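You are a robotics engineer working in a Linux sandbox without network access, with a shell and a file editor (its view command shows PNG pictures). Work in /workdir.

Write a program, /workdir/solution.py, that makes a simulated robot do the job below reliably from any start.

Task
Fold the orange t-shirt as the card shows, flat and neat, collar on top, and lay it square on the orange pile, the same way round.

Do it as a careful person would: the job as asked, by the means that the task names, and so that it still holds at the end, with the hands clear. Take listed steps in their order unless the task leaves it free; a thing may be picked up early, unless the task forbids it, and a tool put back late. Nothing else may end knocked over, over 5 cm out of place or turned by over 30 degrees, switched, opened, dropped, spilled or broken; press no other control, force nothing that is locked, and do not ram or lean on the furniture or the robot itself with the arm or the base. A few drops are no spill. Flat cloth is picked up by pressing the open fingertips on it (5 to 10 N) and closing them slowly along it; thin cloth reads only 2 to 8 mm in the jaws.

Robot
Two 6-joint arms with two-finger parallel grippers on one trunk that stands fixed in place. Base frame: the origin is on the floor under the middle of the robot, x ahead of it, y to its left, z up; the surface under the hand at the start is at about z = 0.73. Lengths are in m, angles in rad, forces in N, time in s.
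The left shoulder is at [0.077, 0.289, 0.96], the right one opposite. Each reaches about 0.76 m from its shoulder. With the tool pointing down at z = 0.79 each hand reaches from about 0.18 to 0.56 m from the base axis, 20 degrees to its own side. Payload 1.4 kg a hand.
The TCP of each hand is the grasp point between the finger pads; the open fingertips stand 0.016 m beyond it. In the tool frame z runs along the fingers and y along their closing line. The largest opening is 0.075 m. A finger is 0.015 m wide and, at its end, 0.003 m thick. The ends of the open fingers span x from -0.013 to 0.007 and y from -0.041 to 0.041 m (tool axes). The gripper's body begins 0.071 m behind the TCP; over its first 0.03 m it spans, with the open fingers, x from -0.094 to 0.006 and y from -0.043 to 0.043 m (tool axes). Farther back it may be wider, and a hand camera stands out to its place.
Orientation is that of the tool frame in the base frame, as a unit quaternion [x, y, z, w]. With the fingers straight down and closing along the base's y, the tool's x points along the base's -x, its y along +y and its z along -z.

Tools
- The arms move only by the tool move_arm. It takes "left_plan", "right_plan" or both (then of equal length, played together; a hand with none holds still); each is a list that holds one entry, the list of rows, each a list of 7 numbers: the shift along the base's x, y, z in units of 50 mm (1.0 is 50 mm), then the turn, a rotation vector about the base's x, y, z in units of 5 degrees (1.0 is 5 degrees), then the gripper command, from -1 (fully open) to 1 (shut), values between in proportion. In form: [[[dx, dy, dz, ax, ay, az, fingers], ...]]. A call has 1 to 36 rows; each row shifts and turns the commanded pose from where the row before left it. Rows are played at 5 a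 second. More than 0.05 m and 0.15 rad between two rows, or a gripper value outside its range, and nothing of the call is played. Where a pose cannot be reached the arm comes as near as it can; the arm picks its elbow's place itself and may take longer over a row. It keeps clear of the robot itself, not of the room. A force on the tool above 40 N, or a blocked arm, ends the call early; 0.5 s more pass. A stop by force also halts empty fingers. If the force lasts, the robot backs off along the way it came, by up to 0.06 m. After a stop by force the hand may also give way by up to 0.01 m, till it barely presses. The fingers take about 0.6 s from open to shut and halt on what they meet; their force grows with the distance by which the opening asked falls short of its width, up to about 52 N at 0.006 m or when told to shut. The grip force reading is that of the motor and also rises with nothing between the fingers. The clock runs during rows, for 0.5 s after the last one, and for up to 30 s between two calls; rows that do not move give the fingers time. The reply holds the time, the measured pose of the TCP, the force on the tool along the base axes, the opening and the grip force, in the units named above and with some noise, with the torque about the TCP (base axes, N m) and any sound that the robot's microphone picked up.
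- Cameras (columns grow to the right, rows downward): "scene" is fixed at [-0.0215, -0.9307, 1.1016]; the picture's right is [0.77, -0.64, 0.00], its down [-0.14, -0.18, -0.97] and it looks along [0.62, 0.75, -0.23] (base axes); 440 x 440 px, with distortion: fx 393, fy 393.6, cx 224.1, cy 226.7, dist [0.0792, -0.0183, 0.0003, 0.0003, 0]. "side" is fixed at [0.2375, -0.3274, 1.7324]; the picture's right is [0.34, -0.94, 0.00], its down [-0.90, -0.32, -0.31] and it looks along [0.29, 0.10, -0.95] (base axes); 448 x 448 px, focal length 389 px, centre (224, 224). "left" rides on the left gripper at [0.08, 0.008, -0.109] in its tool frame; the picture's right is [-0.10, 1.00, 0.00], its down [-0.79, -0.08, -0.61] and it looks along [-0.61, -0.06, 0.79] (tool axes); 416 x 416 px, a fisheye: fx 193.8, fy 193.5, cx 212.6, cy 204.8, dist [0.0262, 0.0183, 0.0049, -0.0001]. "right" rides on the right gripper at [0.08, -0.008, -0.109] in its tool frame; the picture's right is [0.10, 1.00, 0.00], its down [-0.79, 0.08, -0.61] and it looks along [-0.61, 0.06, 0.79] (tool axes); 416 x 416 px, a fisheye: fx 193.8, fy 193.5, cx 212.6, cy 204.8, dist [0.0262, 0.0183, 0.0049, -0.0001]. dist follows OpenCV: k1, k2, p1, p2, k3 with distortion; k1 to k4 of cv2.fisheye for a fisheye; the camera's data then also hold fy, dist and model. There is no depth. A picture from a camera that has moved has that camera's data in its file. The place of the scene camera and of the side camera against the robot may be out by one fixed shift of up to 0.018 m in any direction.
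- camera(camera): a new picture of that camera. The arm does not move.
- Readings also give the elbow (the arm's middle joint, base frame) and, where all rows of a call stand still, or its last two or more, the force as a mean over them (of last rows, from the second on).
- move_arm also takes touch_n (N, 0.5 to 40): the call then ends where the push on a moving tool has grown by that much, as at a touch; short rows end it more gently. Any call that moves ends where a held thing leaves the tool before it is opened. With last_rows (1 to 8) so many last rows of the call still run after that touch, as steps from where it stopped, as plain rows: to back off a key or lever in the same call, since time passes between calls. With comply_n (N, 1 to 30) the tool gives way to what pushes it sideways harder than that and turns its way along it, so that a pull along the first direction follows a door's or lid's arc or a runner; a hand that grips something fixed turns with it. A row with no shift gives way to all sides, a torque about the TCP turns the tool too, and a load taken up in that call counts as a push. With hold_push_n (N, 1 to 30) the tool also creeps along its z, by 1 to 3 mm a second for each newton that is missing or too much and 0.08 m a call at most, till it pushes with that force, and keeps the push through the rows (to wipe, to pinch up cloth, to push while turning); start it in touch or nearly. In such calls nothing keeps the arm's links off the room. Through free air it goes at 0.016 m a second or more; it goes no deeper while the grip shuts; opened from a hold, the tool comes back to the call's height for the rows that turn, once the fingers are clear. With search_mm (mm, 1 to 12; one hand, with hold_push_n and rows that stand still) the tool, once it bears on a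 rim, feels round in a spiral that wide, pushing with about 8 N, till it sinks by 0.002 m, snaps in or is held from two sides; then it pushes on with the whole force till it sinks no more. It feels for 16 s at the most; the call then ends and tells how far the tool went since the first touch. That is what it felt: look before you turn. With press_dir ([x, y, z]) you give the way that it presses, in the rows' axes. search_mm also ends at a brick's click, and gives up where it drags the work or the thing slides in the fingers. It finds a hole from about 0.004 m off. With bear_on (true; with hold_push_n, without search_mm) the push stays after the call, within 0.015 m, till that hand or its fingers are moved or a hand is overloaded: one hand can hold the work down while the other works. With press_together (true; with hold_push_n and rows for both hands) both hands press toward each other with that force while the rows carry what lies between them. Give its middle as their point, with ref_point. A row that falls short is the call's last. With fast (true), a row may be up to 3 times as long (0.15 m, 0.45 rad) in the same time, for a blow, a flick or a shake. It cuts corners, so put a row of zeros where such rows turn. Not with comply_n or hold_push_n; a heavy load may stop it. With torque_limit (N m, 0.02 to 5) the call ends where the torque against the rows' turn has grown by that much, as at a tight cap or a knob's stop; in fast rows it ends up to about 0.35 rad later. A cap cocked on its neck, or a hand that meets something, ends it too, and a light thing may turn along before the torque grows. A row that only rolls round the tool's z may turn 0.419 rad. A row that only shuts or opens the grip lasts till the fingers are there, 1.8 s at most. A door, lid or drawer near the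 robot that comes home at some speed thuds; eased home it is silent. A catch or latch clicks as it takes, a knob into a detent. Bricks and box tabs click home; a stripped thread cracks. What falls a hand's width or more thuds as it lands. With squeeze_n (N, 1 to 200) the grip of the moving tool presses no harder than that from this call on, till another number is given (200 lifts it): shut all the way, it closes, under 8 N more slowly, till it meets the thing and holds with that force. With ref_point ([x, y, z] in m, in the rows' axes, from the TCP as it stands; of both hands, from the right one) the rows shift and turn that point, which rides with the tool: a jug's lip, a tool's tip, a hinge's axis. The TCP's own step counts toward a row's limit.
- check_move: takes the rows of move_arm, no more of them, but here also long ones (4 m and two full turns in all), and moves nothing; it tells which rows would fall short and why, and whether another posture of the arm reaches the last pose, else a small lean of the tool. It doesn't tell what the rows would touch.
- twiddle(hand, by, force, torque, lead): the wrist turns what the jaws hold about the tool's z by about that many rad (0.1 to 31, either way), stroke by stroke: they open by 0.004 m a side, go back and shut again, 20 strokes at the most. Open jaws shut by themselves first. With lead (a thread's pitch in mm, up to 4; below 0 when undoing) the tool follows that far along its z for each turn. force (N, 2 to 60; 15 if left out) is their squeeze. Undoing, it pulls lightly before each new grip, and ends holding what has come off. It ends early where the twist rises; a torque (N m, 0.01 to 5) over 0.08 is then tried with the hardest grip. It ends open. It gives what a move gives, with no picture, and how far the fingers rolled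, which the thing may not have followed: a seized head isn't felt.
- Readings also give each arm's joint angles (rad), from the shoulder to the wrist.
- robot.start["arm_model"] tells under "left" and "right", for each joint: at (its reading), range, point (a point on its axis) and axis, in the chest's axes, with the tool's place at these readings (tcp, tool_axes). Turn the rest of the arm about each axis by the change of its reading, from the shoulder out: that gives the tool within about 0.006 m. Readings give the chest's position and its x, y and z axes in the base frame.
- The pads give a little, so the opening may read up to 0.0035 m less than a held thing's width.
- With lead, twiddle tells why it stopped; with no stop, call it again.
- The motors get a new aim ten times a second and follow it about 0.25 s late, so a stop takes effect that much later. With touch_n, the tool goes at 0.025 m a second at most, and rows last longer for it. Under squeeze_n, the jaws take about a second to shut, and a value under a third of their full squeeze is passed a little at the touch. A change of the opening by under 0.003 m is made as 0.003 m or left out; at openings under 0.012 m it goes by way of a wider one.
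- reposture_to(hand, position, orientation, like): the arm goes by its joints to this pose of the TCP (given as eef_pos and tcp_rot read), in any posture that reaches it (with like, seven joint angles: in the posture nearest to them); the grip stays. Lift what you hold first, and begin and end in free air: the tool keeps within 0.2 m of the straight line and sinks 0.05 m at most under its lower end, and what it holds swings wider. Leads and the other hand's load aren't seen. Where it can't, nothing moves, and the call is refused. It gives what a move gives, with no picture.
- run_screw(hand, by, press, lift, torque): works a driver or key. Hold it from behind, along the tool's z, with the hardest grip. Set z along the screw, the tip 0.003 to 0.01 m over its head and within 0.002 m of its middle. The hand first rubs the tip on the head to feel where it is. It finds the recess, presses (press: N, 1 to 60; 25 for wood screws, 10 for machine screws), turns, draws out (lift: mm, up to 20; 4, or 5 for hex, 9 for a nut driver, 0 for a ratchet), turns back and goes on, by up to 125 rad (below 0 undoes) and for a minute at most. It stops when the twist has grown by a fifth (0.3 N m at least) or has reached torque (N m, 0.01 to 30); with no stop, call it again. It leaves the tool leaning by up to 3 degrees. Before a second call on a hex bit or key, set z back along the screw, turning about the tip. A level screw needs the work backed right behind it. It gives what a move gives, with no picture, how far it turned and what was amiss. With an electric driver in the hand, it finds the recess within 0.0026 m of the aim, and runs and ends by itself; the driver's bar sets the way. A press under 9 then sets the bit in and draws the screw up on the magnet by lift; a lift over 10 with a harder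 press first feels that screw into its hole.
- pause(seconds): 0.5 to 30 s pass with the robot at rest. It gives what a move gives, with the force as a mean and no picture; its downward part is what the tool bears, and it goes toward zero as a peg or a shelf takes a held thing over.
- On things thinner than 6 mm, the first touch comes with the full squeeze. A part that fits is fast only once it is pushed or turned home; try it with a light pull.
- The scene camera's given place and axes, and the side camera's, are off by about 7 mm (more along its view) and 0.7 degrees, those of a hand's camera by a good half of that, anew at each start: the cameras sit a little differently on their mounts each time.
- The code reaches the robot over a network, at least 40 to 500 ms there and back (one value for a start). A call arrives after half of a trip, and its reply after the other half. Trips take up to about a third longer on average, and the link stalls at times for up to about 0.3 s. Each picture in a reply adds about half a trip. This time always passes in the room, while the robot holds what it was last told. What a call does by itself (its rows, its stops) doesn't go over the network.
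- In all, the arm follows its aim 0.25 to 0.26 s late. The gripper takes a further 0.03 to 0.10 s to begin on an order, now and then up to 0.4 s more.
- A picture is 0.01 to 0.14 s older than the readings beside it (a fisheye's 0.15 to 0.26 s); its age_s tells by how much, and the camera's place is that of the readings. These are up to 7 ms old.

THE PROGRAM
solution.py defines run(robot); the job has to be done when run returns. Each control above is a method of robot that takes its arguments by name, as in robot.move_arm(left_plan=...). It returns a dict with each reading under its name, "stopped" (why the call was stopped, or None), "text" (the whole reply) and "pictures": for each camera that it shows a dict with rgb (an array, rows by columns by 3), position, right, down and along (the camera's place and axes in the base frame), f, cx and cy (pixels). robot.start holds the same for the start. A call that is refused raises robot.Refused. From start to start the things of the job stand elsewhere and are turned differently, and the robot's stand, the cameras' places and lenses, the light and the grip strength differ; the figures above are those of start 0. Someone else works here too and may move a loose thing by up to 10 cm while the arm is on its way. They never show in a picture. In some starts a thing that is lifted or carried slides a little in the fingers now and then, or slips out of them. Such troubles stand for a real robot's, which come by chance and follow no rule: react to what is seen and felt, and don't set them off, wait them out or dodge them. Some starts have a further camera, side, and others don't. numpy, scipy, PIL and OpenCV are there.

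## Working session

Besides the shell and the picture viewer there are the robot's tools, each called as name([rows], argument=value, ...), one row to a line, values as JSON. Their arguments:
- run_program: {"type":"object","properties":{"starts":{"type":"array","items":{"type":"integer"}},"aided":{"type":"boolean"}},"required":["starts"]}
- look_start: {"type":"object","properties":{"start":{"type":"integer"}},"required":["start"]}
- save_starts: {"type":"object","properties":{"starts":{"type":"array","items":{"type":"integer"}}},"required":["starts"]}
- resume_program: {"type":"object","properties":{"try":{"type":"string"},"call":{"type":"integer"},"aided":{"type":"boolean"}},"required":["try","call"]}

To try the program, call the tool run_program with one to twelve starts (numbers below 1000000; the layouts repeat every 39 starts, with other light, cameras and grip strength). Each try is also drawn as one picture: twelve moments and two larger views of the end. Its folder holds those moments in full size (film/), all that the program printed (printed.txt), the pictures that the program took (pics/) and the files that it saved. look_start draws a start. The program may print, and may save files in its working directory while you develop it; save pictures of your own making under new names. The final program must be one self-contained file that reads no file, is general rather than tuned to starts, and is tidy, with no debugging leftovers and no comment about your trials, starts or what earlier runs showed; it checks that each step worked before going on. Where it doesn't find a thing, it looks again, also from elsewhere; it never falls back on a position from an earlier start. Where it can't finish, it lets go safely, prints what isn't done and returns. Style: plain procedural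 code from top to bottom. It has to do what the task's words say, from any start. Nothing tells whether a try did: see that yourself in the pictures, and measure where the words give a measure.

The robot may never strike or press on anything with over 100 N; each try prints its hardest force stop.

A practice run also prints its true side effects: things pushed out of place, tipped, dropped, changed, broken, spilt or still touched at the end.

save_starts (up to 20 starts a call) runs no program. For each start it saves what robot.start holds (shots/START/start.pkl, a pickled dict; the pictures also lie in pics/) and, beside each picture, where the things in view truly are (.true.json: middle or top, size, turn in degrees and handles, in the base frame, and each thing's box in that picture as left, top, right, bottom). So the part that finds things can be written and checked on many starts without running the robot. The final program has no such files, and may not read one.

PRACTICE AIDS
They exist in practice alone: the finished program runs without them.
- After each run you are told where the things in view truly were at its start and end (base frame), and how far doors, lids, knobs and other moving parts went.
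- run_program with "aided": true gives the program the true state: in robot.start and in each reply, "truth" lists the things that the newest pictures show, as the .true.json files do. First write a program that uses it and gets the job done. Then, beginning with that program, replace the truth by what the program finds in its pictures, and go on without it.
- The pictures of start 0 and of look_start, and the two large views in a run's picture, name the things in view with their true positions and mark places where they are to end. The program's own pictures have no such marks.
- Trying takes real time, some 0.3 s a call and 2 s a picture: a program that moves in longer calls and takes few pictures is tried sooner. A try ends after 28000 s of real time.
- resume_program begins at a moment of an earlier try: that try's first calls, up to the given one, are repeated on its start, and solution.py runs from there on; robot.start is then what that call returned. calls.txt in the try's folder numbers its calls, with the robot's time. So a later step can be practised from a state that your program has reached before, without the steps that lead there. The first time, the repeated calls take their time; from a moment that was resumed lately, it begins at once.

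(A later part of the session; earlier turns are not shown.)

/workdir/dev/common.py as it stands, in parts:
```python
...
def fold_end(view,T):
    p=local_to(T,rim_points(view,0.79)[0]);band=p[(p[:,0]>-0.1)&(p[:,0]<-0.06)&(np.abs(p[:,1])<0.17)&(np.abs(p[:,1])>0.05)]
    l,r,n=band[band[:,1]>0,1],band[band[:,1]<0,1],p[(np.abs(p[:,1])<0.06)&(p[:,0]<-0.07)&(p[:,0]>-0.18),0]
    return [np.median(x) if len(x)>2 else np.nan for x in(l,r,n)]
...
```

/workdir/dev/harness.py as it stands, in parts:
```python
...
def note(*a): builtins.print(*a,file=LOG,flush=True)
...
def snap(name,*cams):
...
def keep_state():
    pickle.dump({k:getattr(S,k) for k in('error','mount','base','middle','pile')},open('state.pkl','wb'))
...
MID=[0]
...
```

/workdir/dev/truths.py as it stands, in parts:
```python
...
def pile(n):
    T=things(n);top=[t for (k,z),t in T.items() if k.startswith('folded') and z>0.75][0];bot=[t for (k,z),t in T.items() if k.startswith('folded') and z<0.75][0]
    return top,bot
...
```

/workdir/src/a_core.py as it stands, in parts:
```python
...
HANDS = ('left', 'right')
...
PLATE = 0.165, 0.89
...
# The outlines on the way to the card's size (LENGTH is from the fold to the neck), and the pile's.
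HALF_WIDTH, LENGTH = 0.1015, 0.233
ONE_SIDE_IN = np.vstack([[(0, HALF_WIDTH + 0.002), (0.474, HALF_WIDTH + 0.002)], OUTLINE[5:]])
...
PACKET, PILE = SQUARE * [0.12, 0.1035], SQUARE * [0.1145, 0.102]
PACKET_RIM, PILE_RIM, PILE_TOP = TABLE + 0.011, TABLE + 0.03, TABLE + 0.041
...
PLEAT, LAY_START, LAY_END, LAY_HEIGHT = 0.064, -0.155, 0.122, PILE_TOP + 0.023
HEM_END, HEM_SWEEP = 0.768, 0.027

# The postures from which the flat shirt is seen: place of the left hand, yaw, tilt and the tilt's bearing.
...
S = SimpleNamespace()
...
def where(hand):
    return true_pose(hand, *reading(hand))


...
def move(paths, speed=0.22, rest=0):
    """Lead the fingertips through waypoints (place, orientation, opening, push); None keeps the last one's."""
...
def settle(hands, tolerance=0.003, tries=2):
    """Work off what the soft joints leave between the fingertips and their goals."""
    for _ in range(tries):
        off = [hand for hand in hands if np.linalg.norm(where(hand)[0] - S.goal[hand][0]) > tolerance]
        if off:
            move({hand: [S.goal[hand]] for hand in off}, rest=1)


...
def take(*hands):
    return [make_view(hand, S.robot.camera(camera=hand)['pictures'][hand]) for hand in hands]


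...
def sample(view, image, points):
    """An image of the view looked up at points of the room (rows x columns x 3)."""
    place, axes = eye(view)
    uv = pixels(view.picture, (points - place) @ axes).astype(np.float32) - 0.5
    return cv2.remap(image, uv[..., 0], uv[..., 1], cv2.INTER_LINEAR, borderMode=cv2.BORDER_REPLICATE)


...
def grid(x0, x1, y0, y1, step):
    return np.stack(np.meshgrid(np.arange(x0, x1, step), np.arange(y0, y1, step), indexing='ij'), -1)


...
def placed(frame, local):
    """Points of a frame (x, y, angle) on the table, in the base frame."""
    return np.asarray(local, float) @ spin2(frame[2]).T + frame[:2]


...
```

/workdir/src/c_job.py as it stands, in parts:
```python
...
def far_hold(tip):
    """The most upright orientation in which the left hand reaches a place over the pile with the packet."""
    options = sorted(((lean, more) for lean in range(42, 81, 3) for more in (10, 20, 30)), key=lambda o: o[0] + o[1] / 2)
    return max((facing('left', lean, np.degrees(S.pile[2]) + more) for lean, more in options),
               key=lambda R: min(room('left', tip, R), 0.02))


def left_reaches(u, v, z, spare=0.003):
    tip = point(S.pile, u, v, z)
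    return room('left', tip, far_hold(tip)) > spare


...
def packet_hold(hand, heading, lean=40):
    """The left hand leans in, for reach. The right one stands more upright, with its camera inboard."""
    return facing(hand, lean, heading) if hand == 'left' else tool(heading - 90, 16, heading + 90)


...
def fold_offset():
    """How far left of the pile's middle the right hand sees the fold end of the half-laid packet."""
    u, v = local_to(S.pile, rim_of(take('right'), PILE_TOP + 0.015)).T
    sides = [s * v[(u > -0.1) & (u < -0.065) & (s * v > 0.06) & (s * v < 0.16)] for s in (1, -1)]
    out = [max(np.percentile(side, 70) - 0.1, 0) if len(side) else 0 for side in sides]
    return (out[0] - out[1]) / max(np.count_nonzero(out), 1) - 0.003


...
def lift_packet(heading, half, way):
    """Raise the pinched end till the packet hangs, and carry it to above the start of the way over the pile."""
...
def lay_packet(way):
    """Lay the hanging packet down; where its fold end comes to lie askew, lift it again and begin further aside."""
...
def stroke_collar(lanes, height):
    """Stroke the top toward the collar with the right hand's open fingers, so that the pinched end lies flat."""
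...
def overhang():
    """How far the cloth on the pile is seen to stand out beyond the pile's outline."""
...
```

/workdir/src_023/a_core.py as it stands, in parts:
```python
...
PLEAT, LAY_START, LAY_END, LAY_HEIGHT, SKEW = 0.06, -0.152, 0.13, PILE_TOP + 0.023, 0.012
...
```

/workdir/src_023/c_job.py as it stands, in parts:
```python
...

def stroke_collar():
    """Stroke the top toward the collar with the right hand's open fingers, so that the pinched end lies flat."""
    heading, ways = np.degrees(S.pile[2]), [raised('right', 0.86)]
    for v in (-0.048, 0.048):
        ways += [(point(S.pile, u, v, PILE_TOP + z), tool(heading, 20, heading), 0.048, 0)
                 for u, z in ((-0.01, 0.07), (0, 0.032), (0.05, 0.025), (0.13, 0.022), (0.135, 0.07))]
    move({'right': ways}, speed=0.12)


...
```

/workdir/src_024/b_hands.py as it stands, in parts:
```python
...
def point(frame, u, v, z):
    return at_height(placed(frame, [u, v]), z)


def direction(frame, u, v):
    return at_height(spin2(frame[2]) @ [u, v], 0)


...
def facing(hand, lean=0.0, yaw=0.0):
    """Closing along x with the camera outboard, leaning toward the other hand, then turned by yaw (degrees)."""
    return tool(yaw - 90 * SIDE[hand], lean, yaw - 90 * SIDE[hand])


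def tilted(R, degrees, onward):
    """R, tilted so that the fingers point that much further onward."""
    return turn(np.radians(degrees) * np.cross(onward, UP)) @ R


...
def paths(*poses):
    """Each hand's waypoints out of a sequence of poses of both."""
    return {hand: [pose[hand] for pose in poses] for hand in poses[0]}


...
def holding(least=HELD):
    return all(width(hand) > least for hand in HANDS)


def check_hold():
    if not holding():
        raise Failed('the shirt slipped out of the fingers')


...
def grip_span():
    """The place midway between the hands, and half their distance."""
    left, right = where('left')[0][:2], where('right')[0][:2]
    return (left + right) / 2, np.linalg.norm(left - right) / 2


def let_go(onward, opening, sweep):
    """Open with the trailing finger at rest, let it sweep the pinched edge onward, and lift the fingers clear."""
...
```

```bash
cd /workdir && cat src/c_job.py
```

```text
# ---------------------------------------------------------------- the steps
# Each takes the shirt's frame, its rim in that frame and the number of tries so far, and returns where it should lie.

def turn_sideways(frame, rim, tries):
    """Slide the flat shirt a quarter turn, so that its hem lies at the left hand and its collar at the right."""
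    y = placed(frame, MIDDLE)[1]
    stops = [(0.47, y + 0.085, -0.47), (0.475, y + 0.09, -1.1), (0.475, min(y + 0.095, 0.18), -1.64)]
    spots = {'left': ((0.11, 0.14), tool(0)), 'right': ((0.39, -0.15), tool(90))}
    return slide(frame, MIDDLE, stops, spots, TABLE + CLOTH)


def turn_face_down(frame, rim, tries):
    """Lift the shirt by the line of its first side fold and lay it away from the robot: face down, that side in."""
    v = -HALF_WIDTH - 0.008
    ends = {'left': crossing(edge(rim, (0, -0.16), (0, 0), 0.02), [(0, v), (1, v)])[0] + 0.012,
            'right': crossing(edge(rim, (0.486, -0.078), (0.451, -0.169), 0.02), [(0, v), (1, v)])[0] - 0.014}
    pinch({hand: (point(frame, ends[hand] + 0.004 * tries * s, v, TABLE + CLOTH), facing(hand))
           for hand, s in SIDE.items()}, 0.04 + 0.004 * tries)
    (x, y), half = grip_span()

    def carry(*ways):
        return {hand: [((x, y + s * (half + 0.003), z), tool(-90 * s, tilt), 0, 0) for x, z, tilt in ways]
                for hand, s in SIDE.items()}

    move(carry((x, 0.79, 0), (x, 0.93, 8), (0.3, 1.05, 25), (0.255, 1.085, 30),
               *[(0.247 + 0.002 * k, 1.1 + 0.008 * k, 32) for k in range(6)]), speed=0.18, rest=5)
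    check_hold()
    move(carry((0.305, 1.112, 30), (0.375, 1.067, 26), (0.45, 1.005, 22), (0.51, 0.945, 19), (0.555, 0.895, 19),
               (0.593, 0.86, 23), (0.623, 0.82, 27), (0.647, 0.787, 31), (0.666, 0.761, 35), (0.675, 0.75, 36)),
         speed=0.7)
    move({hand: [(S.goal[hand][0] + z * UP, None, 0.03, 0) for z in (0.0005, 0.001, 0.0015, 0.002, 0.07)]
          for hand in HANDS}, speed=0.18)
    return frame_at((0.69 - HALF_WIDTH, y - 0.013), -np.pi / 2, MIDDLE)


def fold_second_side(frame, rim, tries):
    """Take the near side by its hem corner and its sleeve's tip, and fold it in to leave the card's width."""
    far = edge(rim, (0.04, HALF_WIDTH), (0.42, HALF_WIDTH))
    corner = crossing(edge(rim, (0.02, -0.182), (0.26, -0.182), 0.04), edge(rim, (0, -0.16), (0, 0.08)))
    neck = edge(rim, (NECK, -0.03), (NECK, 0.03), 0.025)[:, 0].mean()
    cuff = rim[near((0.37, -0.27), 0.07)(rim)]
    if len(cuff) < 3:
        raise Again('the sleeve was not found')
    out = cuff @ [0.236, -0.972]
    tip = cuff[out > out.max() - 0.003].mean(0)
    opening, onward = 0.034 + 0.004 * tries, direction(frame, 0, 1)
    places = {'left': corner + [0.013, 0], 'right': tip + [-0.005, 0.002]}
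    hold = {hand: facing(hand, 0, np.degrees(frame[2]) + 90) for hand in HANDS}
    pinch({hand: (point(frame, u, v + opening / 2 + 0.003 * tries, TABLE + CLOTH), hold[hand])
           for hand, (u, v) in places.items()}, opening)
    ways = {}
    curl = np.clip([neck - 0.101, -0.279] - tip, [-0.015, -0.008], [0.015, 0.008])
    for hand, spread, tilt, top in (('left', 0, 25, 0.747), ('right', curl, 37, 0.753)):
        held = local_to(frame, where(hand)[0][:2])
        u, v = held + spread
        fold = beside(far, held[0]) - 2 * HALF_WIDTH - 0.002
        radius = fold - v - opening / 2
        arc = ((-0.6, -0.004, 0.42, 0.742, 0), (0, 0.004, 0.92, 0.74, 0.2), (0.55, -0.002, 0.5, 0.75, 0.6),
               (1, -0.014, 0, top + 0.006, 1), (1, -0.012, 0, top, 1))
        ways[hand] = [(point(frame, held[0], held[1] + 0.004, 0.754), None, 0, 0)]
        ways[hand] += [(point(frame, u, fold + a * radius + b, z + k * radius), tilted(hold[hand], t * tilt, onward))
                       for a, b, k, z, t in arc]
    move(ways, speed=0.14, rest=1)
    check_hold()
    let_go(onward, 0.05, 0.045)
    return frame


def strip_sides(rim):
    """The two long edges of the shirt with its sides in, which have to be about the card's width apart."""
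    left, right = (edge(rim, (0.02, s * HALF_WIDTH), (0.44, s * HALF_WIDTH)) for s in (1, -1))
    if abs((left - right)[:, 1].mean() - 2 * HALF_WIDTH) > 0.035:
        raise Failed('the sides are not folded in to the right width')
    return left, right


def turn_collar_away(frame, rim, tries):
    """Slide the shirt a quarter turn back, so that its hem lies near the robot."""
    strip_sides(rim)
    y = placed(frame, MIDDLE)[1]
    lane = np.clip(y - 0.105, -0.02, 0.06)
    stops = [(0.49, (y + lane) / 2 + 0.01, -np.pi / 4), (0.485, lane, 0.12)]
    spots = {'left': ((0.07, 0), tool(-90)), 'right': ((0.42, -0.06), tool(0))}
    return slide(frame, MIDDLE, stops, spots, TABLE + 2 * CLOTH, 20)


def far_hold(tip):
    """The most upright orientation in which the left hand reaches a place over the pile with the packet."""
    options = sorted(((lean, more) for lean in range(42, 81, 3) for more in (10, 20, 30)), key=lambda o: o[0] + o[1] / 2)
    return max((facing('left', lean, np.degrees(S.pile[2]) + more) for lean, more in options),
               key=lambda R: min(room('left', tip, R), 0.02))


def left_reaches(u, v, z, spare=0.003):
    tip = point(S.pile, u, v, z)
    return room('left', tip, far_hold(tip)) > spare


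def left_grip():
    """How far from the packet's middle line the left hand has to hold it to reach the pile's far end."""
    return next((v for v in np.arange(0.072, 0.086, 0.002) if left_reaches(LAY_END - PLEAT, v, LAY_HEIGHT)), 0.086)


def fold_hem_up(frame, rim, tries):
    """Take the hem by its corners and lay it, in a taut arc, on the shoulders."""
    left, right = strip_sides(rim)
    hem = edge(rim, (0, -0.08), (0, 0.08))
    corners = {'left': crossing(left, hem), 'right': crossing(right, hem)}
    fold = edge(rim, (NECK, -0.03), (NECK, 0.03), 0.02)[:, 0].mean() - LENGTH
    slant = np.clip((corners['left'][0] - corners['right'][0]) / 2, -0.002, 0.007)
    opening, onward = 0.031 + 0.005 * tries, direction(frame, 1, 0)
    hold = {hand: facing(hand, 33, np.degrees(frame[2])) for hand in HANDS}
    pinch({hand: (point(frame, *corners[hand] + [opening / 2 - 0.002 + 0.003 * tries, -0.012 * s], TABLE + 2 * CLOTH),
                  hold[hand]) for hand, s in SIDE.items()}, opening, 6)
    held = {hand: local_to(frame, where(hand)[0][:2]) for hand in HANDS}
    half = min((corners['left'][1] - corners['right'][1]) / 2 - 0.007, grip_span()[1] + 0.008)
    start, middle = (held['left'][1] + held['right'][1]) / 2, (left[1, 1] + right[1, 1]) / 2
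    end = start + middle - (corners['left'][1] + corners['right'][1]) / 2 - (left_grip() - 0.072) / 2
    arc = ((-0.93, -0.015, 0.12, 0.745, 0), (-0.5, -0.005, 0.55, 0.74, 0), (-0.05, 0, 1, 0.731, 3),
           (0.1, 0, 1, 0.731, 6), (0.55, 0, 0.55, 0.745, 22), (1, -0.01, 0, HEM_END, 45))
    ways = {}
    for hand, s in SIDE.items():
        crease = fold + s * slant
        radius = crease - 0.007 - held[hand][0] - opening / 2
        ways[hand] = [(point(frame, crease + a * radius + b, np.interp(a, [-1, 1], [start, end]) + s * half,
                             z + k * radius), tilted(hold[hand], tilt, onward), 0, 0) for a, b, k, z, tilt in arc]
    move(ways, speed=0.17, rest=1)
    check_hold()
    let_go(onward, 0.04, HEM_SWEEP)
    return np.r_[placed(frame, [fold + PACKET[1, 0], middle]), frame[2] - np.pi]


def pickup():
    """The frame, beside the pile, in which both hands can take the packet by its open end."""
    lane = max(S.pile[1] + 0.31, -0.05)
    return np.array([0.415, lane, np.radians(16 + 70 * lane)])


def turn_round(frame, rim, tries):
    """Slide the packet, pressed along a diagonal, toward its pickup frame; a stroke turns it a quarter at the most."""
    goal, yields = pickup(), 0.89
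    way = np.copysign(1, goal[2] - frame[2])
    first = way * ((way * frame[2] + np.pi / 4 + 1.05) % (np.pi / 2) - 1.05)
    stroke = way * min(abs(goal[2] - frame[2]) / yields, 0.9 - way * first)
    stops = [(min(frame[0], 0.44), (frame[1] + goal[1]) / 2, frame[2] + stroke / 10), (*goal[:2], frame[2] + stroke)]
    spots = {hand: (spin2(first - frame[2]) @ [0, 0.0935 * s] + [0.007, 0], facing(hand, 29, np.degrees(first) / 2))
             for hand, s in SIDE.items()}
    slide(frame, (0, 0), stops, spots, 0.74, follow=0.5)
    return np.r_[goal[:2], frame[2] + yields * stroke]


def packet_hold(hand, heading, lean=40):
    """The left hand leans in, for reach. The right one stands more upright, with its camera inboard."""
    return facing(hand, lean, heading) if hand == 'left' else tool(heading - 90, 16, heading + 90)


def take_packet(frame, rim, pleat, least):
    """Pinch hem and shoulders together; return how far left of the packet's middle line the hands' middle is."""
    heading, inward = np.degrees(frame[2]), direction(frame, 1, 0)
    middle = np.mean([beside(edge(rim, (-0.085, s * HALF_WIDTH), (0.085, s * HALF_WIDTH)), -0.05) for s in (1, -1)])
    across, opening = {'left': middle + left_grip(), 'right': middle - 0.072}, min(pleat + 0.008, WIDEST)
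    shoulders = rim[(rim[:, 0] < -0.08) & (np.abs(rim[:, 1:] - list(across.values())).min(1) < 0.008), 0]
    if len(shoulders) < 4:
        raise Again("the packet's open end was not found")
    u = np.median(shoulders) + pleat - opening / 2
    move({'right': [(point(frame, u, across['right'], 0.93), packet_hold('right', heading))]})
    pinch({hand: (point(frame, u, across[hand], 0.737), tilted(packet_hold(hand, heading), 6, inward))
           for hand in HANDS}, opening, 5, least)
    return local_to(frame, grip_span()[0])[1] - middle


def look_at_pile():
    return look_right([(S.pile[:2] + [0.06, 0], 0), (S.pile[:2] + [0, -0.06], -90)])


def fold_offset():
    """How far left of the pile's middle the right hand sees the fold end of the half-laid packet."""
    u, v = local_to(S.pile, rim_of(take('right'), PILE_TOP + 0.015)).T
    sides = [s * v[(u > -0.1) & (u < -0.065) & (s * v > 0.06) & (s * v < 0.16)] for s in (1, -1)]
    out = [max(np.percentile(side, 70) - 0.1, 0) if len(side) else 0 for side in sides]
    return (out[0] - out[1]) / max(np.count_nonzero(out), 1) - 0.003


def way_over_pile(aside, half, pleat):
    """Both hands' poses on the way that lays the hanging packet down, as a function of the share of that way."""
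    heading, onward = np.degrees(S.pile[2]), direction(S.pile, 1, 0)
    first = max(LAY_START, (PLATE[0] + 0.007 - S.pile[0] + half * abs(onward[1])) / onward[0])
    end, hang = LAY_END - pleat, PILE_TOP + LENGTH - pleat + 0.02
    shift = next((d for d in np.arange(0, 0.01, 0.002) if left_reaches(end, aside + half + d, LAY_HEIGHT)), 0.01)

    def place(s, t):
        z = LAY_HEIGHT + (hang - LAY_HEIGHT) * np.interp(t, [0, 0.27, 0.66, 0.88, 1], [1, 0.82, 0.46, 0.2, 0])
        return np.array([first + t * (end - first), aside + s * half + t * shift, z])

    last = next((t for t in np.arange(1, 0.6, -0.03) if left_reaches(*place(1, t))), 0.6)
    stretched = far_hold(point(S.pile, *place(1, last)))

    def poses(t, leftward=0.0, higher=0.0):
        left = stretched if t > 0.5 else facing('left', 60, min(heading, 90 * t - 10 - 0.3 * heading))
        right = tilted(packet_hold('right', heading), np.interp(t, [0.66, 1], [0, 8]), onward)
        offset = [0, (1 - t) * leftward, higher]
        return {'left': (point(S.pile, *place(1, min(t, last)) + offset), left, 0, 0),
                'right': (point(S.pile, *place(-1, t) + offset), right, 0, 0)}

    return poses


def lift_packet(heading, half, way):
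    """Raise the pinched end till the packet hangs, and carry it to above the start of the way over the pile."""
    def carried(at, u, z, lean=40):
        return {hand: (point(at, u, s * half, z), packet_hold(hand, np.degrees(at[2]), lean), 0, 0)
                for hand, s in SIDE.items()}

    x, y, z = np.mean([pose[0] for pose in way(0, 0, 0.035).values()], 0)
    start = np.r_[grip_span()[0], heading]
    midway = (start + [x, y, S.pile[2]]) / 2
    move(paths(carried(start, 0.01, 0.8), carried(start, 0.035, 0.88), carried(start, 0.06, 0.95),
               carried(start, 0.05, z, 45), carried(midway, 0.03, z, 50), way(0, 0.03, 0.035), way(0, 0.008, 0.032)),
         speed=0.13)


def lay_packet(way):
    """Lay the hanging packet down; where its fold end comes to lie askew, lift it again and begin further aside."""
    leftward = 0.0
    for attempts_left in (2, 1, 0):
        move(paths(way(0, leftward, 0.03)), speed=0.08, rest=6)
        settle(HANDS, 0.004, 1)
        check_hold()
        move(paths(*[way(t, leftward) for t in (0, 0.27, 0.66)]), speed=0.12, rest=3)
        seen = fold_offset()
        if abs(seen) < 0.005 or not attempts_left:
            break
        move(paths(way(0.27, leftward), way(0, leftward), way(0, leftward, 0.03)), speed=0.12)
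        leftward = np.clip(leftward - seen, -0.03, 0.03)
    move(paths(way(0.88, leftward), way(1)), speed=0.12, rest=2)


def turn_over_onto_pile(frame, rim, tries):
    """Lift the packet by its open end till it hangs, and lay it on the pile from the near edge on, collar up."""
    for _ in range(3):
        if np.any(np.abs(frame - pickup()) > [0.025, 0.025, 0.11]):
            frame, rim = find(PACKET, turn_round(frame, rim, tries), PACKET_RIM)
    move({'left': [((0.36, 0.25, 0.95), facing('left', 25, np.degrees(frame[2])))]})
    S.pile = find_pile(look_at_pile(), frame[:2], 0.17)
    pleat = PLEAT + 0.008 * tries
    aside = take_packet(frame, rim, pleat, BOTH_HALVES - 0.0008 * tries)
    half = grip_span()[1] + 0.002
    way = way_over_pile(aside + 0.002, half, pleat)
    lift_packet(frame[2], half, way)
    lay_packet(way)
    let_go(direction(S.pile, 1, 0), 0.05, pleat - 0.01)
    move({'left': [(where('left')[0] + [0, 0.1, 0.06], facing('left', 55)), ((0.36, 0.2, 0.97), facing('left', 25))]})
    return S.pile


def stroke_collar(lanes, height):
    """Stroke the top toward the collar with the right hand's open fingers, so that the pinched end lies flat."""
    heading, ways = np.degrees(S.pile[2]), [raised('right', 0.86)]
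    for v in lanes:
        ways += [(point(S.pile, u, v, PILE_TOP + z), tool(heading, 20, heading), 0.048, 0)
                 for u, z in ((-0.01, 0.07), (0, 0.032), (0.05, height + 0.003), (0.13, height), (0.135, 0.07))]
    move({'right': ways}, speed=0.12)


def pat_flat(u):
    """Pat a row across the packet with the right hand's open fingers."""
    ways = [raised('right', 0.86)]
    for v in (0.08, 0.04, 0, -0.04, -0.08):
        ways += [(point(S.pile, u, v, PILE_TOP + z), tool(np.degrees(S.pile[2]) - 90), 0.045, 0)
                 for z in (0.06, 0.02, 0.007, 0.006, 0.02, 0.06)]
    move({'right': ways}, speed=0.15)


def overhang():
    """How far the cloth on the pile is seen to stand out beyond the pile's outline."""
    local = grid(-0.22, 0.22, -0.22, 0.22, 0.004)
    cloth, seen = plan_view(look_at_pile(), placed(S.pile, local), PILE_TOP + 0.005)
    out = outline_distance(PILE, local.reshape(-1, 2)).reshape(seen.shape)
    mask = cv2.morphologyEx((seen & (cloth > 0.5) | (out < 0)).astype(np.uint8), cv2.MORPH_OPEN, np.ones((3, 3)))
    labels = cv2.connectedComponents(mask)[1]
    return out[labels == labels[out < -0.05][0]].max()


def do(step, outline, guess, z):
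    """Find the shirt in the shape that the last step should have left, and do the next, up to three times."""
    for tries in range(3):
        guess, rim = find(outline, guess, z)
        try:
            return step(guess, rim, tries)
        except Again as trouble:
            reason = str(trouble)
    raise Failed(reason)


def give_up():
    """Lower what the hands hold, open them and lift them clear."""
    for hand in HANDS:
        S.goal[hand] = (*where(hand), S.opening[hand], 0.0)
    try:
        if any(S.opening[hand] == 0 and width(hand) > HELD for hand in HANDS):
            move({hand: [(np.minimum(np.maximum(where(hand)[0], [0.3, -1, 0]), [1, 1, 0.83]),)] for hand in HANDS}, 0.12)
        move({hand: [(None, None, WIDEST), (None,), (None,), raised(hand, 0.92)] for hand in HANDS}, 0.12)
    except (Failed, S.robot.Refused) as trouble:
        print('The hands could not be lifted clear:', trouble)


def run(robot):
    begin(robot)
    steps = (('turning the shirt sideways', turn_sideways, OUTLINE, 0.003),
             ('turning it face down', turn_face_down, OUTLINE, 0.003),
             ('folding its sides in', fold_second_side, ONE_SIDE_IN, 0.003),
             ('turning its hem toward the robot', turn_collar_away, STRIP, 0.007),
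             ('folding its hem up', fold_hem_up, STRIP, 0.007),
             ('turning the packet sideways', turn_round, PACKET, 0.011),
             ('turning its open end toward the robot', turn_round, PACKET, 0.011),
             ('turning it over onto the pile', turn_over_onto_pile, PACKET, 0.011))
    todo = [name for name, *_ in steps] + ['smoothing it']
    try:
        frame, views = survey()
        S.pile = find_pile(views, placed(frame, MIDDLE), 0.27)
        for _, step, outline, height in steps:
            frame = do(step, outline, frame, TABLE + height)
            todo.pop(0)
        stroke_collar((-0.048, 0.048), 0.022)
        stroke_collar((0,), 0.017)
        for u in (-0.077, -0.01, 0.06):
            pat_flat(u)
        if overhang() > 0.035:
            print('Not done: the shirt is on the pile, but not square with it.')
    except (Failed, robot.Refused) as trouble:
        give_up()
        print('Stopped, because %s. Not done: %s.' % (trouble, ', '.join(todo)))
```

```bash
cd /workdir && cat dev/build.sh && cat dev/harness.py && cat dev/v1.py && cat dev/laidfit.py && cat dev/mock.py
```

```text
#!/bin/bash
# usage: build.sh experiment.py
cd /workdir; cat src/*.py dev/harness.py dev/$1 > solution.py; python3 -c "import ast;ast.parse(open('/workdir/solution.py').read())"


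# ---- dev harness
import os,re,time,pickle,builtins
np.set_printoptions(precision=4,suppress=True,linewidth=220)
LOG=open('log.txt','w');T0=time.time();DRY=False
_m=re.search(r'start(\d+)',os.getcwd());START=int(_m.group(1)) if _m else -1
def note(*a): builtins.print(*a,file=LOG,flush=True)
REC=[]
def trace(steps):
    if DRY: return
    REC.append((dict(S.aim),{k:v for k,v in S.now.items() if k not in('pictures','truth')}));pickle.dump(REC,open('rec.pkl','wb'))
    r=S.now;notes=[l[:200] for l in r['text'].split('\n') if 'reach' in l or 'sound' in l.lower() or 'short' in l]
    note('  t=%.1f w=%.0f'%(r['time'],time.time()-T0),*['%s %s err%s F%s w%.4f g%.0f'%(h[0],where(h)[0],np.round((where(h)[0]-S.goal[h][0])*1e3).astype(int),np.round(r[h+'_force']).astype(int),r[h+'_grip_width'],r[h+'_finger_force']) for h in steps],r['stopped'] or '',*notes)
NPIC=[0]
def save(name,im):
    NPIC[0]+=1;cv2.imwrite('v%02d_%s.jpg'%(NPIC[0],name),im[:,:,::-1],[1,92])
def composite(views,z=TABLE+CLOTH,x=(0.1,0.8),y=(-0.6,0.5),res=0.0015,marks=()):
    xy=grid(x[0],x[1],y[0],y[1],res)[::-1,::-1];P=np.concatenate([xy,np.full(xy.shape[:2]+(1,),z)],-1)
    tot=np.zeros(xy.shape[:2]+(3,));W=np.zeros(xy.shape[:2])
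    for v in views:
        d=P-eye(v)[0];w=(1.0001-sample(v,v.hidden.astype(np.float32),P))*(d[...,2]/(d**2).sum(-1))**8
        tot+=w[...,None]*sample(v,v.picture['rgb'],P);W+=w
    im=(tot/W[...,None]).astype(np.uint8).copy();o=im.copy()
    px=lambda p:(int(round((xy[0,0,1]-p[1])/res)),int(round((xy[0,0,0]-p[0])/res)))
    for g in np.arange(-1,1,0.1):
        cv2.line(o,px((g,1)),px((g,-1)),(0,255,255),1);cv2.line(o,px((0,g)),px((1,g)),(0,255,255),1)
    im=cv2.addWeighted(im,0.8,o,0.2,0)
    for g in np.arange(-1,1,0.1):
        cv2.putText(im,'%.1f'%g,(2,px((g,0))[1]),0,0.4,(0,0,255),1);cv2.putText(im,'%.1f'%g,(px((0,g))[0],12),0,0.4,(0,0,255),1)
    for m in marks:
        m=np.atleast_2d(m)
        if len(m)==1: cv2.circle(im,px(m[0]),3,(0,255,0),1)
        else: cv2.polylines(im,[np.array([px(p) for p in m])],True,(0,0,255),1)
    return im
def snap(name,*cams):
    if DRY: return
    for c in cams[::-1]:
        try: r=S.robot.camera(camera=c)
        except Exception as e: continue
        save(name+'_'+c,r['pictures'][c]['rgb'])
    for t in r.get('truth',[]):
        if t['name']=='orange t-shirt': note('   truth',dict({k:v for k,v in t.items() if k not in('name','box')},snap=name))
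        elif t['name'].startswith('folded') and t['centre'][2]>0.75: note('   pile',name,t['centre'],t['yaw'])
def keep_state():
    pickle.dump({k:getattr(S,k) for k in('error','mount','base','middle','pile')},open('state.pkl','wb'))
def top_views(name):
    V=[];pile=S.pile;c=at_height(pile[:2],0.79)
    for d in((-0.06,0.07),(0.07,0.07),(0.07,-0.07),(-0.06,-0.07),(0,0)):
        cam=at_height(placed(pile,d),1.04);a=c-cam;R0=tool(-30,0.7*np.degrees(np.arctan2(np.hypot(*a[:2]),-a[2])),np.degrees(np.arctan2(a[1],a[0])));R=R0
        for _ in range(2):
            tip=cam-R@(S.mount['right'][0]-TIP);R=reachable('right',tip,R0)
        move({'right':[raised('right',0.87),(tip,R,WIDEST)][len(V)>0:]},rest=3);V+=take('right')
    if not DRY:
        pickle.dump([(v.hand,v.picture) for v in V],open('set_%s.pkl'%name,'wb'));snap(name,'scene');keep_state()
def resume(robot):
    S.robot,S.now,S.expected=robot,robot.start,None
    for k in('error','base','middle'): setattr(S,k,{h:np.array(v) for h,v in STATE[k].items()})
    for k in('mount','aim'): setattr(S,k,{h:tuple(np.array(x) for x in v) for h,v in STATE[k].items()})
    S.opening={h:WIDEST for h in HANDS};S.goal={h:(*where(h),WIDEST,0.0) for h in HANDS};S.pile=np.array(STATE['pile'])
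def wrap(f):
    old=globals()[f.__name__.lstrip('_')];globals()[f.__name__.lstrip('_')]=lambda *a,**k:f(old,*a,**k)
STAGE=['start']
@wrap
def _play(old,steps,fast=False):
    try: old(steps,fast)
    finally: trace(steps)
@wrap
def _do(old,step,*a):
    STAGE[0]=step.__name__;note('STEP',step.__name__);keep_state();return old(step,*a)
NAMES=dict(turn_sideways='flat',turn_face_down='turned',fold_second_side='flipped',turn_collar_away='sides',fold_hem_up='strip',turn_round='packet',turn_over_onto_pile='round')
@wrap
def _spot(old,*a,**k):
    f,c=old(*a,**k);note('  spot',f,'cover %.2f'%c);return f,c
@wrap
def _look(old,c):
    S.seen=old(c);return S.seen
@wrap
def _find(old,outline,guess,z):
    f,rim=old(outline,guess,z);name=NAMES.get(STAGE[0],STAGE[0]);name=('packet' if guess[2]<-2.3 else 'half' if guess[2]<-0.8 else 'round') if len(outline)==4 else name;note('SEE',name,'guess',guess,'found',f)
    c=placed(f,(outline.min(0)+outline.max(0))/2);r=0.33 if len(outline)>4 else 0.2
    save(name,composite(S.seen,z,x=(c[0]-r,c[0]+r),y=(c[1]-r,c[1]+r),res=r/250,marks=[placed(f,outline)]));snap(name,'scene')
    pickle.dump([(v.hand,v.picture) for v in S.seen],open('set_%s.pkl'%name,'wb'))
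    return f,rim
@wrap
def _find_pile(old,*a):
    f=old(*a);note('PILE',f);return f
AGREE=[False]
@wrap
def _agreement(old,views,*a):
    x=old(views,*a);note('AGREE',STAGE[0],'%.3f'%x)
    if not DRY: pickle.dump(([(v.hand,v.picture) for v in views],a),open('hover_%s.pkl'%STAGE[0],'wb'))
    return x if AGREE[0] else 1.0
@wrap
def _pinch(old,*a,**k):
    try: old(*a,**k);note('PINCH',STAGE[0],['%.4f'%width(h) for h in HANDS])
    except Again as e: note('AGAIN',STAGE[0],e);raise
@wrap
def _check_hold(old):
    note('HOLD',STAGE[0],['%.4f'%width(h) for h in HANDS])
    if STAGE[0]=='turn_over_onto_pile':
        snap('carry%d'%MID[0],'scene')
    old()
@wrap
def _let_go(old,*a):
    if STAGE[0]=='turn_over_onto_pile': snap('laid','scene','right')
    old(*a)
@wrap
def _overhang(old):
    x=old();note('OVERHANG %.4f'%x);return x
MID=[0]
@wrap
def _fold_offset(old):
    if DRY: MID[0]+=1;return 0.012 if MID[0]==1 else 0
    global take
    real=take;V=real('right');take=lambda *a:V
    try: x=old()
    finally: take=real
    name='mid%d'%MID[0];MID[0]+=1;note('MID',name,'%.4f'%x);pickle.dump([(v.hand,v.picture) for v in V+real('left')],open('set_%s.pkl'%name,'wb'));keep_state();snap(name,'scene')
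    return x
@wrap
def _begin(old,robot):
    old(robot)
    if DRY: return
    real=robot.move_arm
    class R:
        Refused=robot.Refused;start=robot.start;camera=staticmethod(robot.camera);pause=staticmethod(robot.pause)
        @staticmethod
        def move_arm(**k):
            r=real(**k)
            if r['stopped']: note('STOP',r['time'],r['stopped'][:200])
            return r
    S.robot=R
ORDER=[9,12,14,8,15,19,0,10,3,11,1,16]
_i=ORDER.index(START%39) if START%39 in ORDER else 0
HEM_END,HEM_SWEEP=[(0.768,0.027),(0.779,0.027),(0.772,0.045)][_i%3]
PLEAT=[0.061,0.067][(_i//3)%2]
note('VAR hem',HEM_END,'sweep',HEM_SWEEP,'pleat',PLEAT)
AGREE[0]=True
_n=[0]
@wrap
def _stroke_collar(old,*a):
    if _n[0]<2: snap('end%d'%_n[0],'scene')
    _n[0]+=1;old(*a)
@wrap
def _overhang(old):
    top_views('end2');return old()
import sys;sys.path.insert(0,'/workdir/dev')
from stereo import *
import order,glob,tl,fin,json
exec(open('/workdir/dev/midfit.py').read().split('R=[]')[0].split('import order,glob,tl,fin')[1])
def laid(m,d):
    ref=cv2.imread(sorted(glob.glob(d+'/v*_laid_right.jpg'))[-1]).astype(float)
    f=min(sorted(glob.glob(d+'/pics/*_right.png'))[-16:],key=lambda f:np.abs(cv2.imread(f)-ref).mean())
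    p={k:(np.array(v) if isinstance(v,list) else v) for k,v in json.load(open(f[:-3]+'json')).items()};p['rgb']=cv2.imread(f)[:,:,::-1].copy()
    return m.make_view('right',p)
R=[];IM=[]
for run in sys.argv[1].split(','):
  for d in order.runs(run):
    m,n=load(d)
    if n in(170,171,175,156,166): continue
    fr=pickle.load(open(d+'/state.pkl','rb'))['pile'];T=tl.load(d);v=laid(m,d)
    g=m.grid(-0.19,0.02,-0.17,0,0.001);c,seen=m.plan_view([v],m.placed(fr,g),0.786)
    P=np.concatenate([m.placed(fr,g),np.full(g.shape[:2]+(1,),0.786)],-1);c=m.sample(v,v.cloth,P)>0.5
    c=cv2.morphologyEx(c.astype(np.uint8),cv2.MORPH_OPEN,np.ones((3,3)))>0
    side=g[0,c.argmax(1),1]*1e3;U=g[:,0,0]
    r=[np.median(side[(U>a)&(U<b)]) for a,b in((-0.095,-0.06),(-0.02,0.01))]
    W=g[0,:,1];near=np.median(g[c.argmax(0),0,0][(W>-0.09)&(W<-0.06)])*1e3
    im=m.sample(v,v.picture['rgb'],P)[::-1,::-1,::-1].copy();cv2.rectangle(im,(0,0),(102,134),(255,0,0),1);cv2.putText(im,str(n),(5,18),0,0.5,(0,255,255),1);IM.append(im)
    V=[m.make_view(c,p) for c,p in pickle.load(open(d+'/set_end2.pkl','rb'))];e=blob(m,[V[0],V[3]],fr,0.792,(-0.09,0.04,-0.1,0.1))
    t=T['end0'];q=fin.quad(t,t['pile']);c=tl.local(t['pile'],t['centre'],0)[0]
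    row=[r[0],r[1],r[0]-r[1],near,e[0],e[1],e[2],(q[0][1]+q[1][1])/2,q[1][1],q[1][0],q[3][0]-q[2][0],c[0]];R.append(row)
    print(n,'laid: right %5.0f %5.0f slant %4.0f near %5.0f | end: fish u %4.0f v %4.0f ang %4.1f | truth fold v %4.0f right %4.0f u %4.0f | skew %3.0f centre u %3.0f'%tuple(row))
R=np.array(R);np.set_printoptions(precision=2,suppress=True,linewidth=200);print(np.nanmean(R,0),np.nanstd(R,0),sep='\n');R=R[~np.isnan(R).any(1)];print(np.corrcoef(R.T)[:4,4:])

while len(IM)%10: IM.append(IM[0]*0)
cv2.imwrite('/tmp/a.png',np.vstack([np.hstack(IM[i:i+10]) for i in range(0,len(IM),10)]))
"""dry run of solution.py on an ideal robot: prints the room to limits for each call"""
import sys;sys.path.insert(0,'/workdir/dev')
from off import *
import gap as GAP
from scipy.spatial.transform import Rotation as Rot
class Mock:
    class Refused(Exception): pass
    def __init__(s,m,n):
        s.m=m;s.start=start(n);s.r=dict(s.start);s.aim={h:(np.array(s.r[h+'_eef_pos']),Rot.from_quat(s.r[h+'_tcp_rot']).as_matrix()) for h in m.HANDS};s.n=0
    def move_arm(s,fast=False,**k):
        m=s.m;s.r=dict(s.r,stopped=None,text='');out=[]
        A=dict(s.aim);gm=(9,)
        for i in range(len(list(k.values())[0][0])):
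            for h in m.HANDS:
                if h+'_plan' in k: r=k[h+'_plan'][0][i];A[h]=A[h][0]+np.array(r[:3])*.05,m.turn(np.radians(r[3:6])*5)@A[h][1]
            g=GAP.gap(m,A);g=(g[0]-(0.04 if 'fore' in g or 'upper' in g else 0),)+g[1:];gm=min(gm,g)
        if gm[0]<0.02: out.append('GAP %.3f %s %s t=%.0f'%(*gm,s.r['time']))
        for h in m.HANDS:
            if h+'_plan' not in k: continue
            rows=k[h+'_plan'][0];p,R=s.aim[h];rm=9;cz=9;pl=9
            for r in rows:
                assert np.linalg.norm(r[:3])<=1+2*fast and np.linalg.norm(r[3:6])*5<=8.59*(1+2*fast)
                p=p+np.array(r[:3])*.05;R=m.turn(np.radians(r[3:6])*5)@R;rm=min(rm,m.chain(h,p,R)[2])
                c=p+R@[0.08,0,-0.109];cz=min(cz,c[2])
                if c[2]<0.91: pl=min(pl,c[0])
            s.aim[h]=p,R;s.r[h+'_eef_pos']=p;s.r[h+'_tcp_rot']=Rot.from_matrix(R).as_quat();s.r[h+'_finger_force']=50;s.r[h+'_grip_width']=max(0.0045,(1-rows[-1][6])/2*.075)
            if rm<0.003 or cz<0.765 or pl<0.185: out.append('%s to %s room %.3f camz %.3f camx %.3f'%(h,m.S.goal[h][0],rm,cz,pl))
        s.r['time']+=0.2*len(rows)+0.8;s.n+=1;assert len(rows)<=36
        if out: print('  call',s.n,getattr(m,'STAGE',[''])[0],*out)
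        return s.r
    def camera(s,camera): return s.start
    def pause(s,seconds): s.r['time']+=seconds;return s.r
def dry(n):
    os.makedirs('/tmp/dry_start%d'%n,exist_ok=True);os.chdir('/tmp/dry_start%d'%n)
    m=types.ModuleType('sol');exec(compile(open('/workdir/solution.py').read(),'solution.py','exec'),m.__dict__)
    t=json.load(open(glob.glob('/workdir/shots/%d/pics/*scene.true.json'%(n%39))[0]))['things'];t=[x for x in t if x['name']=='orange t-shirt'][0]
    fr=np.array([t['neck'][0]-0.484,t['neck'][1],0]);m.survey=lambda:(fr,[]);m.DRY=True;import truths;tp=truths.pile(n)[0];pile=np.r_[tp['centre'][:2],np.radians(tp['yaw']+90)]
    m.take=lambda *a:[];m.find_pile=lambda *a:pile;m.agreement=lambda *a:1;m.overhang=lambda:0
    def find(outline,guess,z):
        m.look(m.placed(guess,(outline.min(0)+outline.max(0))/2));m.S.expected=outline,guess,z
        return guess,np.vstack([np.linspace(a,b,40) for a,b in zip(outline,np.roll(outline,-1,0))])
    m.find=find
    r=Mock(m,n%39);print('start',n,fr,pile);m.run(r);print('  time %.0f calls %d'%(r.r['time'],r.n))
if __name__=='__main__':
    for n in sys.argv[1:]: dry(int(n))
```

```bash
cd /workdir && rm -rf src_025 && cp -r src src_025 && python3 - <<'EOF'
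import re
p='src/c_job.py';s=open(p).read()
a=s.index('def fold_offset():');b=s.index('def lift_packet(')
s=s[:a]+'''def fold_end():
    """How far the right hand sees the fold end of the laid packet too far to the right, and too far onward."""
    view, local = take('right')[0], grid(-0.19, 0.02, -0.17, 0, 0.001)
    cloth = sample(view, view.cloth, np.dstack([placed(S.pile, local), np.full(local.shape[:2], PILE_TOP + 0.015)]))
    cloth = cv2.morphologyEx((cloth > 0.5).astype(np.uint8), cv2.MORPH_OPEN, np.ones((3, 3)))
    u, v = local[:, 0, 0], local[0, :, 1]
    side = np.median(v[cloth.argmax(1)][(u > -0.095) & (u < -0.06)])
    fold = np.median(u[cloth.argmax(0)][(v > -0.09) & (v < -0.06)])
    return -PILE[0, 1] - side, fold + LAY_END


def way_over_pile(aside, half, pleat, skew):
    """Both hands' poses on the way that lays the hanging packet down, as a function of the share of that way.

    The right hand's jaws have gathered more cloth than the left's by skew."""
    heading, onward = np.degrees(S.pile[2]), direction(S.pile, 1, 0)
    first = max(LAY_START, (PLATE[0] + 0.007 - S.pile[0] + half * abs(onward[1])) / onward[0])
    end = {s: LAY_END - pleat + s * skew / 2 for s in (1, -1)}
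    shift = next((d for d in np.arange(0, 0.01, 0.002) if left_reaches(end[1], aside + half + d, LAY_HEIGHT)), 0.01)

    def place(s, t):
        hang = PILE_TOP + LENGTH - pleat + s * skew / 2 + 0.018
        z = LAY_HEIGHT + (hang - LAY_HEIGHT) * np.interp(t, [0, 0.27, 0.66, 0.88, 1], [1, 0.82, 0.46, 0.2, 0])
        return np.array([first + t * (end[s] - first), aside + s * half + t * shift, z])

    last = next((t for t in np.arange(1, 0.6, -0.03) if left_reaches(*place(1, t))), 0.6)
    stretched = far_hold(point(S.pile, *place(1, last)))

    def poses(t, higher=0.0, leftward=0.0):
        left = stretched if t > 0.5 else facing('left', 60, min(heading, 90 * t - 10 - 0.3 * heading))
        right = tilted(packet_hold('right', heading), np.interp(t, [0.66, 1], [0, 8]), onward)
        return {'left': (point(S.pile, *place(1, min(t, last)) + [0, leftward, higher]), left, 0, 0),
                'right': (point(S.pile, *place(-1, t) + [0, leftward, higher]), right, 0, 0)}

    return poses


'''+s[b:]
s=s.replace("way(0, 0, 0.035).values()","way(0, 0.035).values()").replace("way(0, 0.03, 0.035), way(0, 0.008, 0.032))","way(0, 0.035, 0.03), way(0, 0.032, 0.008))")
a=s.index('def lay_packet(');b=s.index('def turn_over_onto_pile')
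s=s[:a]+'''def lay_packet(aside, half, pleat, skew):
    """Lay the hanging packet down and let go; where its fold end misses the pile's, lift it and lay it anew first."""
    for attempts_left in (2, 1, 0):
        way = way_over_pile(aside, half, pleat, skew)
        move(paths(way(0, 0.03)), speed=0.08, rest=6)
        settle(HANDS, 0.004, 1)
        check_hold()
        move(paths(*map(way, (0, 0.27, 0.66, 0.88, 1))), speed=0.12, rest=3)
        rightward, onward = fold_end()
        if rightward < 0.009 and abs(onward) < 0.012 or not attempts_left or not holding():
            break
        move(paths(*map(way, (0.88, 0.66, 0.27, 0)), way(0, 0.03)), speed=0.12)
        pleat, skew = pleat + 0.7 * np.clip(onward, -0.03, 0.03), np.clip(skew + 0.6 * rightward, -0.02, 0.02)
    let_go(direction(S.pile, 1, 0), 0.05, pleat - 0.01)


'''+s[b:]
old=s[s.index("    half = grip_span()[1] + 0.002\n    way = way_over_pile"):s.index("    move({'left': [(where('left')[0] + [0, 0.1, 0.06]")]
s=s.replace(old,'''    grip = aside + 0.002, grip_span()[1] + 0.002, pleat, SKEW
    lift_packet(frame[2], grip[1], way_over_pile(*grip))
    lay_packet(*grip)
''')
s=s.replace("(1, -0.01, 0, HEM_END, 45)","(1, -0.01, 0, 0.773, 45)").replace("let_go(onward, 0.04, HEM_SWEEP)","let_go(onward, 0.04, 0.035)")
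s=s.replace("opening / 2 - 0.002 + 0.003 * tries","opening / 2 - 0.001 + 0.003 * tries")
s=s.replace('''def stroke_collar(lanes, height):''','''def stroke_collar():''').replace("for v in lanes:","for v in (-0.048, 0.048):").replace("(0.05, height + 0.003), (0.13, height)","(0.05, 0.028), (0.13, 0.025)")
s=s.replace('''        stroke_collar((-0.048, 0.048), 0.022)
        stroke_collar((0,), 0.017)
''','''        stroke_collar()
''').replace("overhang() > 0.035","overhang() > 0.027")
open(p,'w').write(s)
p='src/a_core.py';s=open(p).read()
s=s.replace("HEM_END, HEM_SWEEP = 0.768, 0.027\n","SKEW = 0.004\n").replace("HALF_WIDTH, LENGTH = 0.1015, 0.233","HALF_WIDTH, LENGTH = 0.1015, 0.235")
open(p,'w').write(s)
p='dev/harness.py';s=open(p).read()
a=s.index('@wrap\ndef _fold_offset');b=s.index('@wrap\ndef _begin')
s=s[:a]+'''FORCE=[None]
@wrap
def _fold_end(old):
    if DRY: MID[0]+=1;return (0.015,0.0) if MID[0]==1 else (0,0)
    global take
    real=take;V=real('right');take=lambda *a:V
    try: x=old()
    finally: take=real
    name='mid%d'%MID[0];MID[0]+=1;note('MID',name,'%.4f %.4f'%x);pickle.dump([(v.hand,v.picture) for v in V+real('left')],open('set_%s.pkl'%name,'wb'));keep_state();snap(name,'scene')
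    return x
'''+s[b:]
open(p,'w').write(s)
EOF
cat dev/log.sh dev/fin.py
```

```text
#!/bin/bash
cd /workdir; for d in $(python3 dev/order.py $1); do echo -n "${d#*start}: "; grep -hE "^(MID|AGAIN|OVERHANG|STOP)|^(PINCH|HOLD) turn_over" $d/log.txt | sed "s/turn_over_onto_pile//; s/the commanded.*//; s/[]'[]//g" | cut -c1-90| tr '\n' ';'; cat $d/printed.txt | head -c 200; echo; done
"""fin.py RUN [snap]: final corners in the pile's frame, sorted: fold left/right, far left/right"""
import sys;sys.path.insert(0,'/workdir/dev')
from tl import *
def quad(t,fr):
    C=np.array(local(fr,t['corners'],0.771));return [C[np.argmax(C[:,0]*a+C[:,1]*b)] for a,b in((-1,1),(-1,-1),(1,1),(1,-1))]
if __name__=='__main__':
  for run in sys.argv[1].split(','):
    for d in order.runs(run):
        n=int(d.split('start')[1]);T=load(d);tp=truths.pile(n)[0];p0=np.r_[tp['centre'][:2],np.radians(tp['yaw']+90)]
        log=open(d+'/log.txt').read();w=re.findall(r"PINCH turn_over_onto_pile \['(.*)', '(.*)'\]",log)
        for k in sys.argv[2:] or ['end2']:
            t=T.get(k)
            if not t: print(n,var(d),'-');continue
            fr=t.get('pile',p0);q=quad(t,fr);nk=local(fr,t['neck'],0.771)[0];own=np.array(local(fr,t['own_corners'],0.771))
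            print('%3d %-5s fold u %4d %4d v %4d %4d | far u %4d %4d v %4d %4d | neck %4d %3d %3d | top %2d | hem u %4d %4d z %3d | yaw %3d'%(n,k,q[0][0],q[1][0],q[0][1],q[1][1],q[2][0],q[3][0],q[2][1],q[3][1],*nk,round(t['top_z']*1000-771),own[0,0],own[1,0],own[:,2].min(),np.degrees(p0[2])),*( ['%.1f'%(1000*float(x)) for x in w[-1]] if w else []),'A%d'%log.count('AGAIN'),'S%d'%log.count('\nSTOP'),var(d))
```

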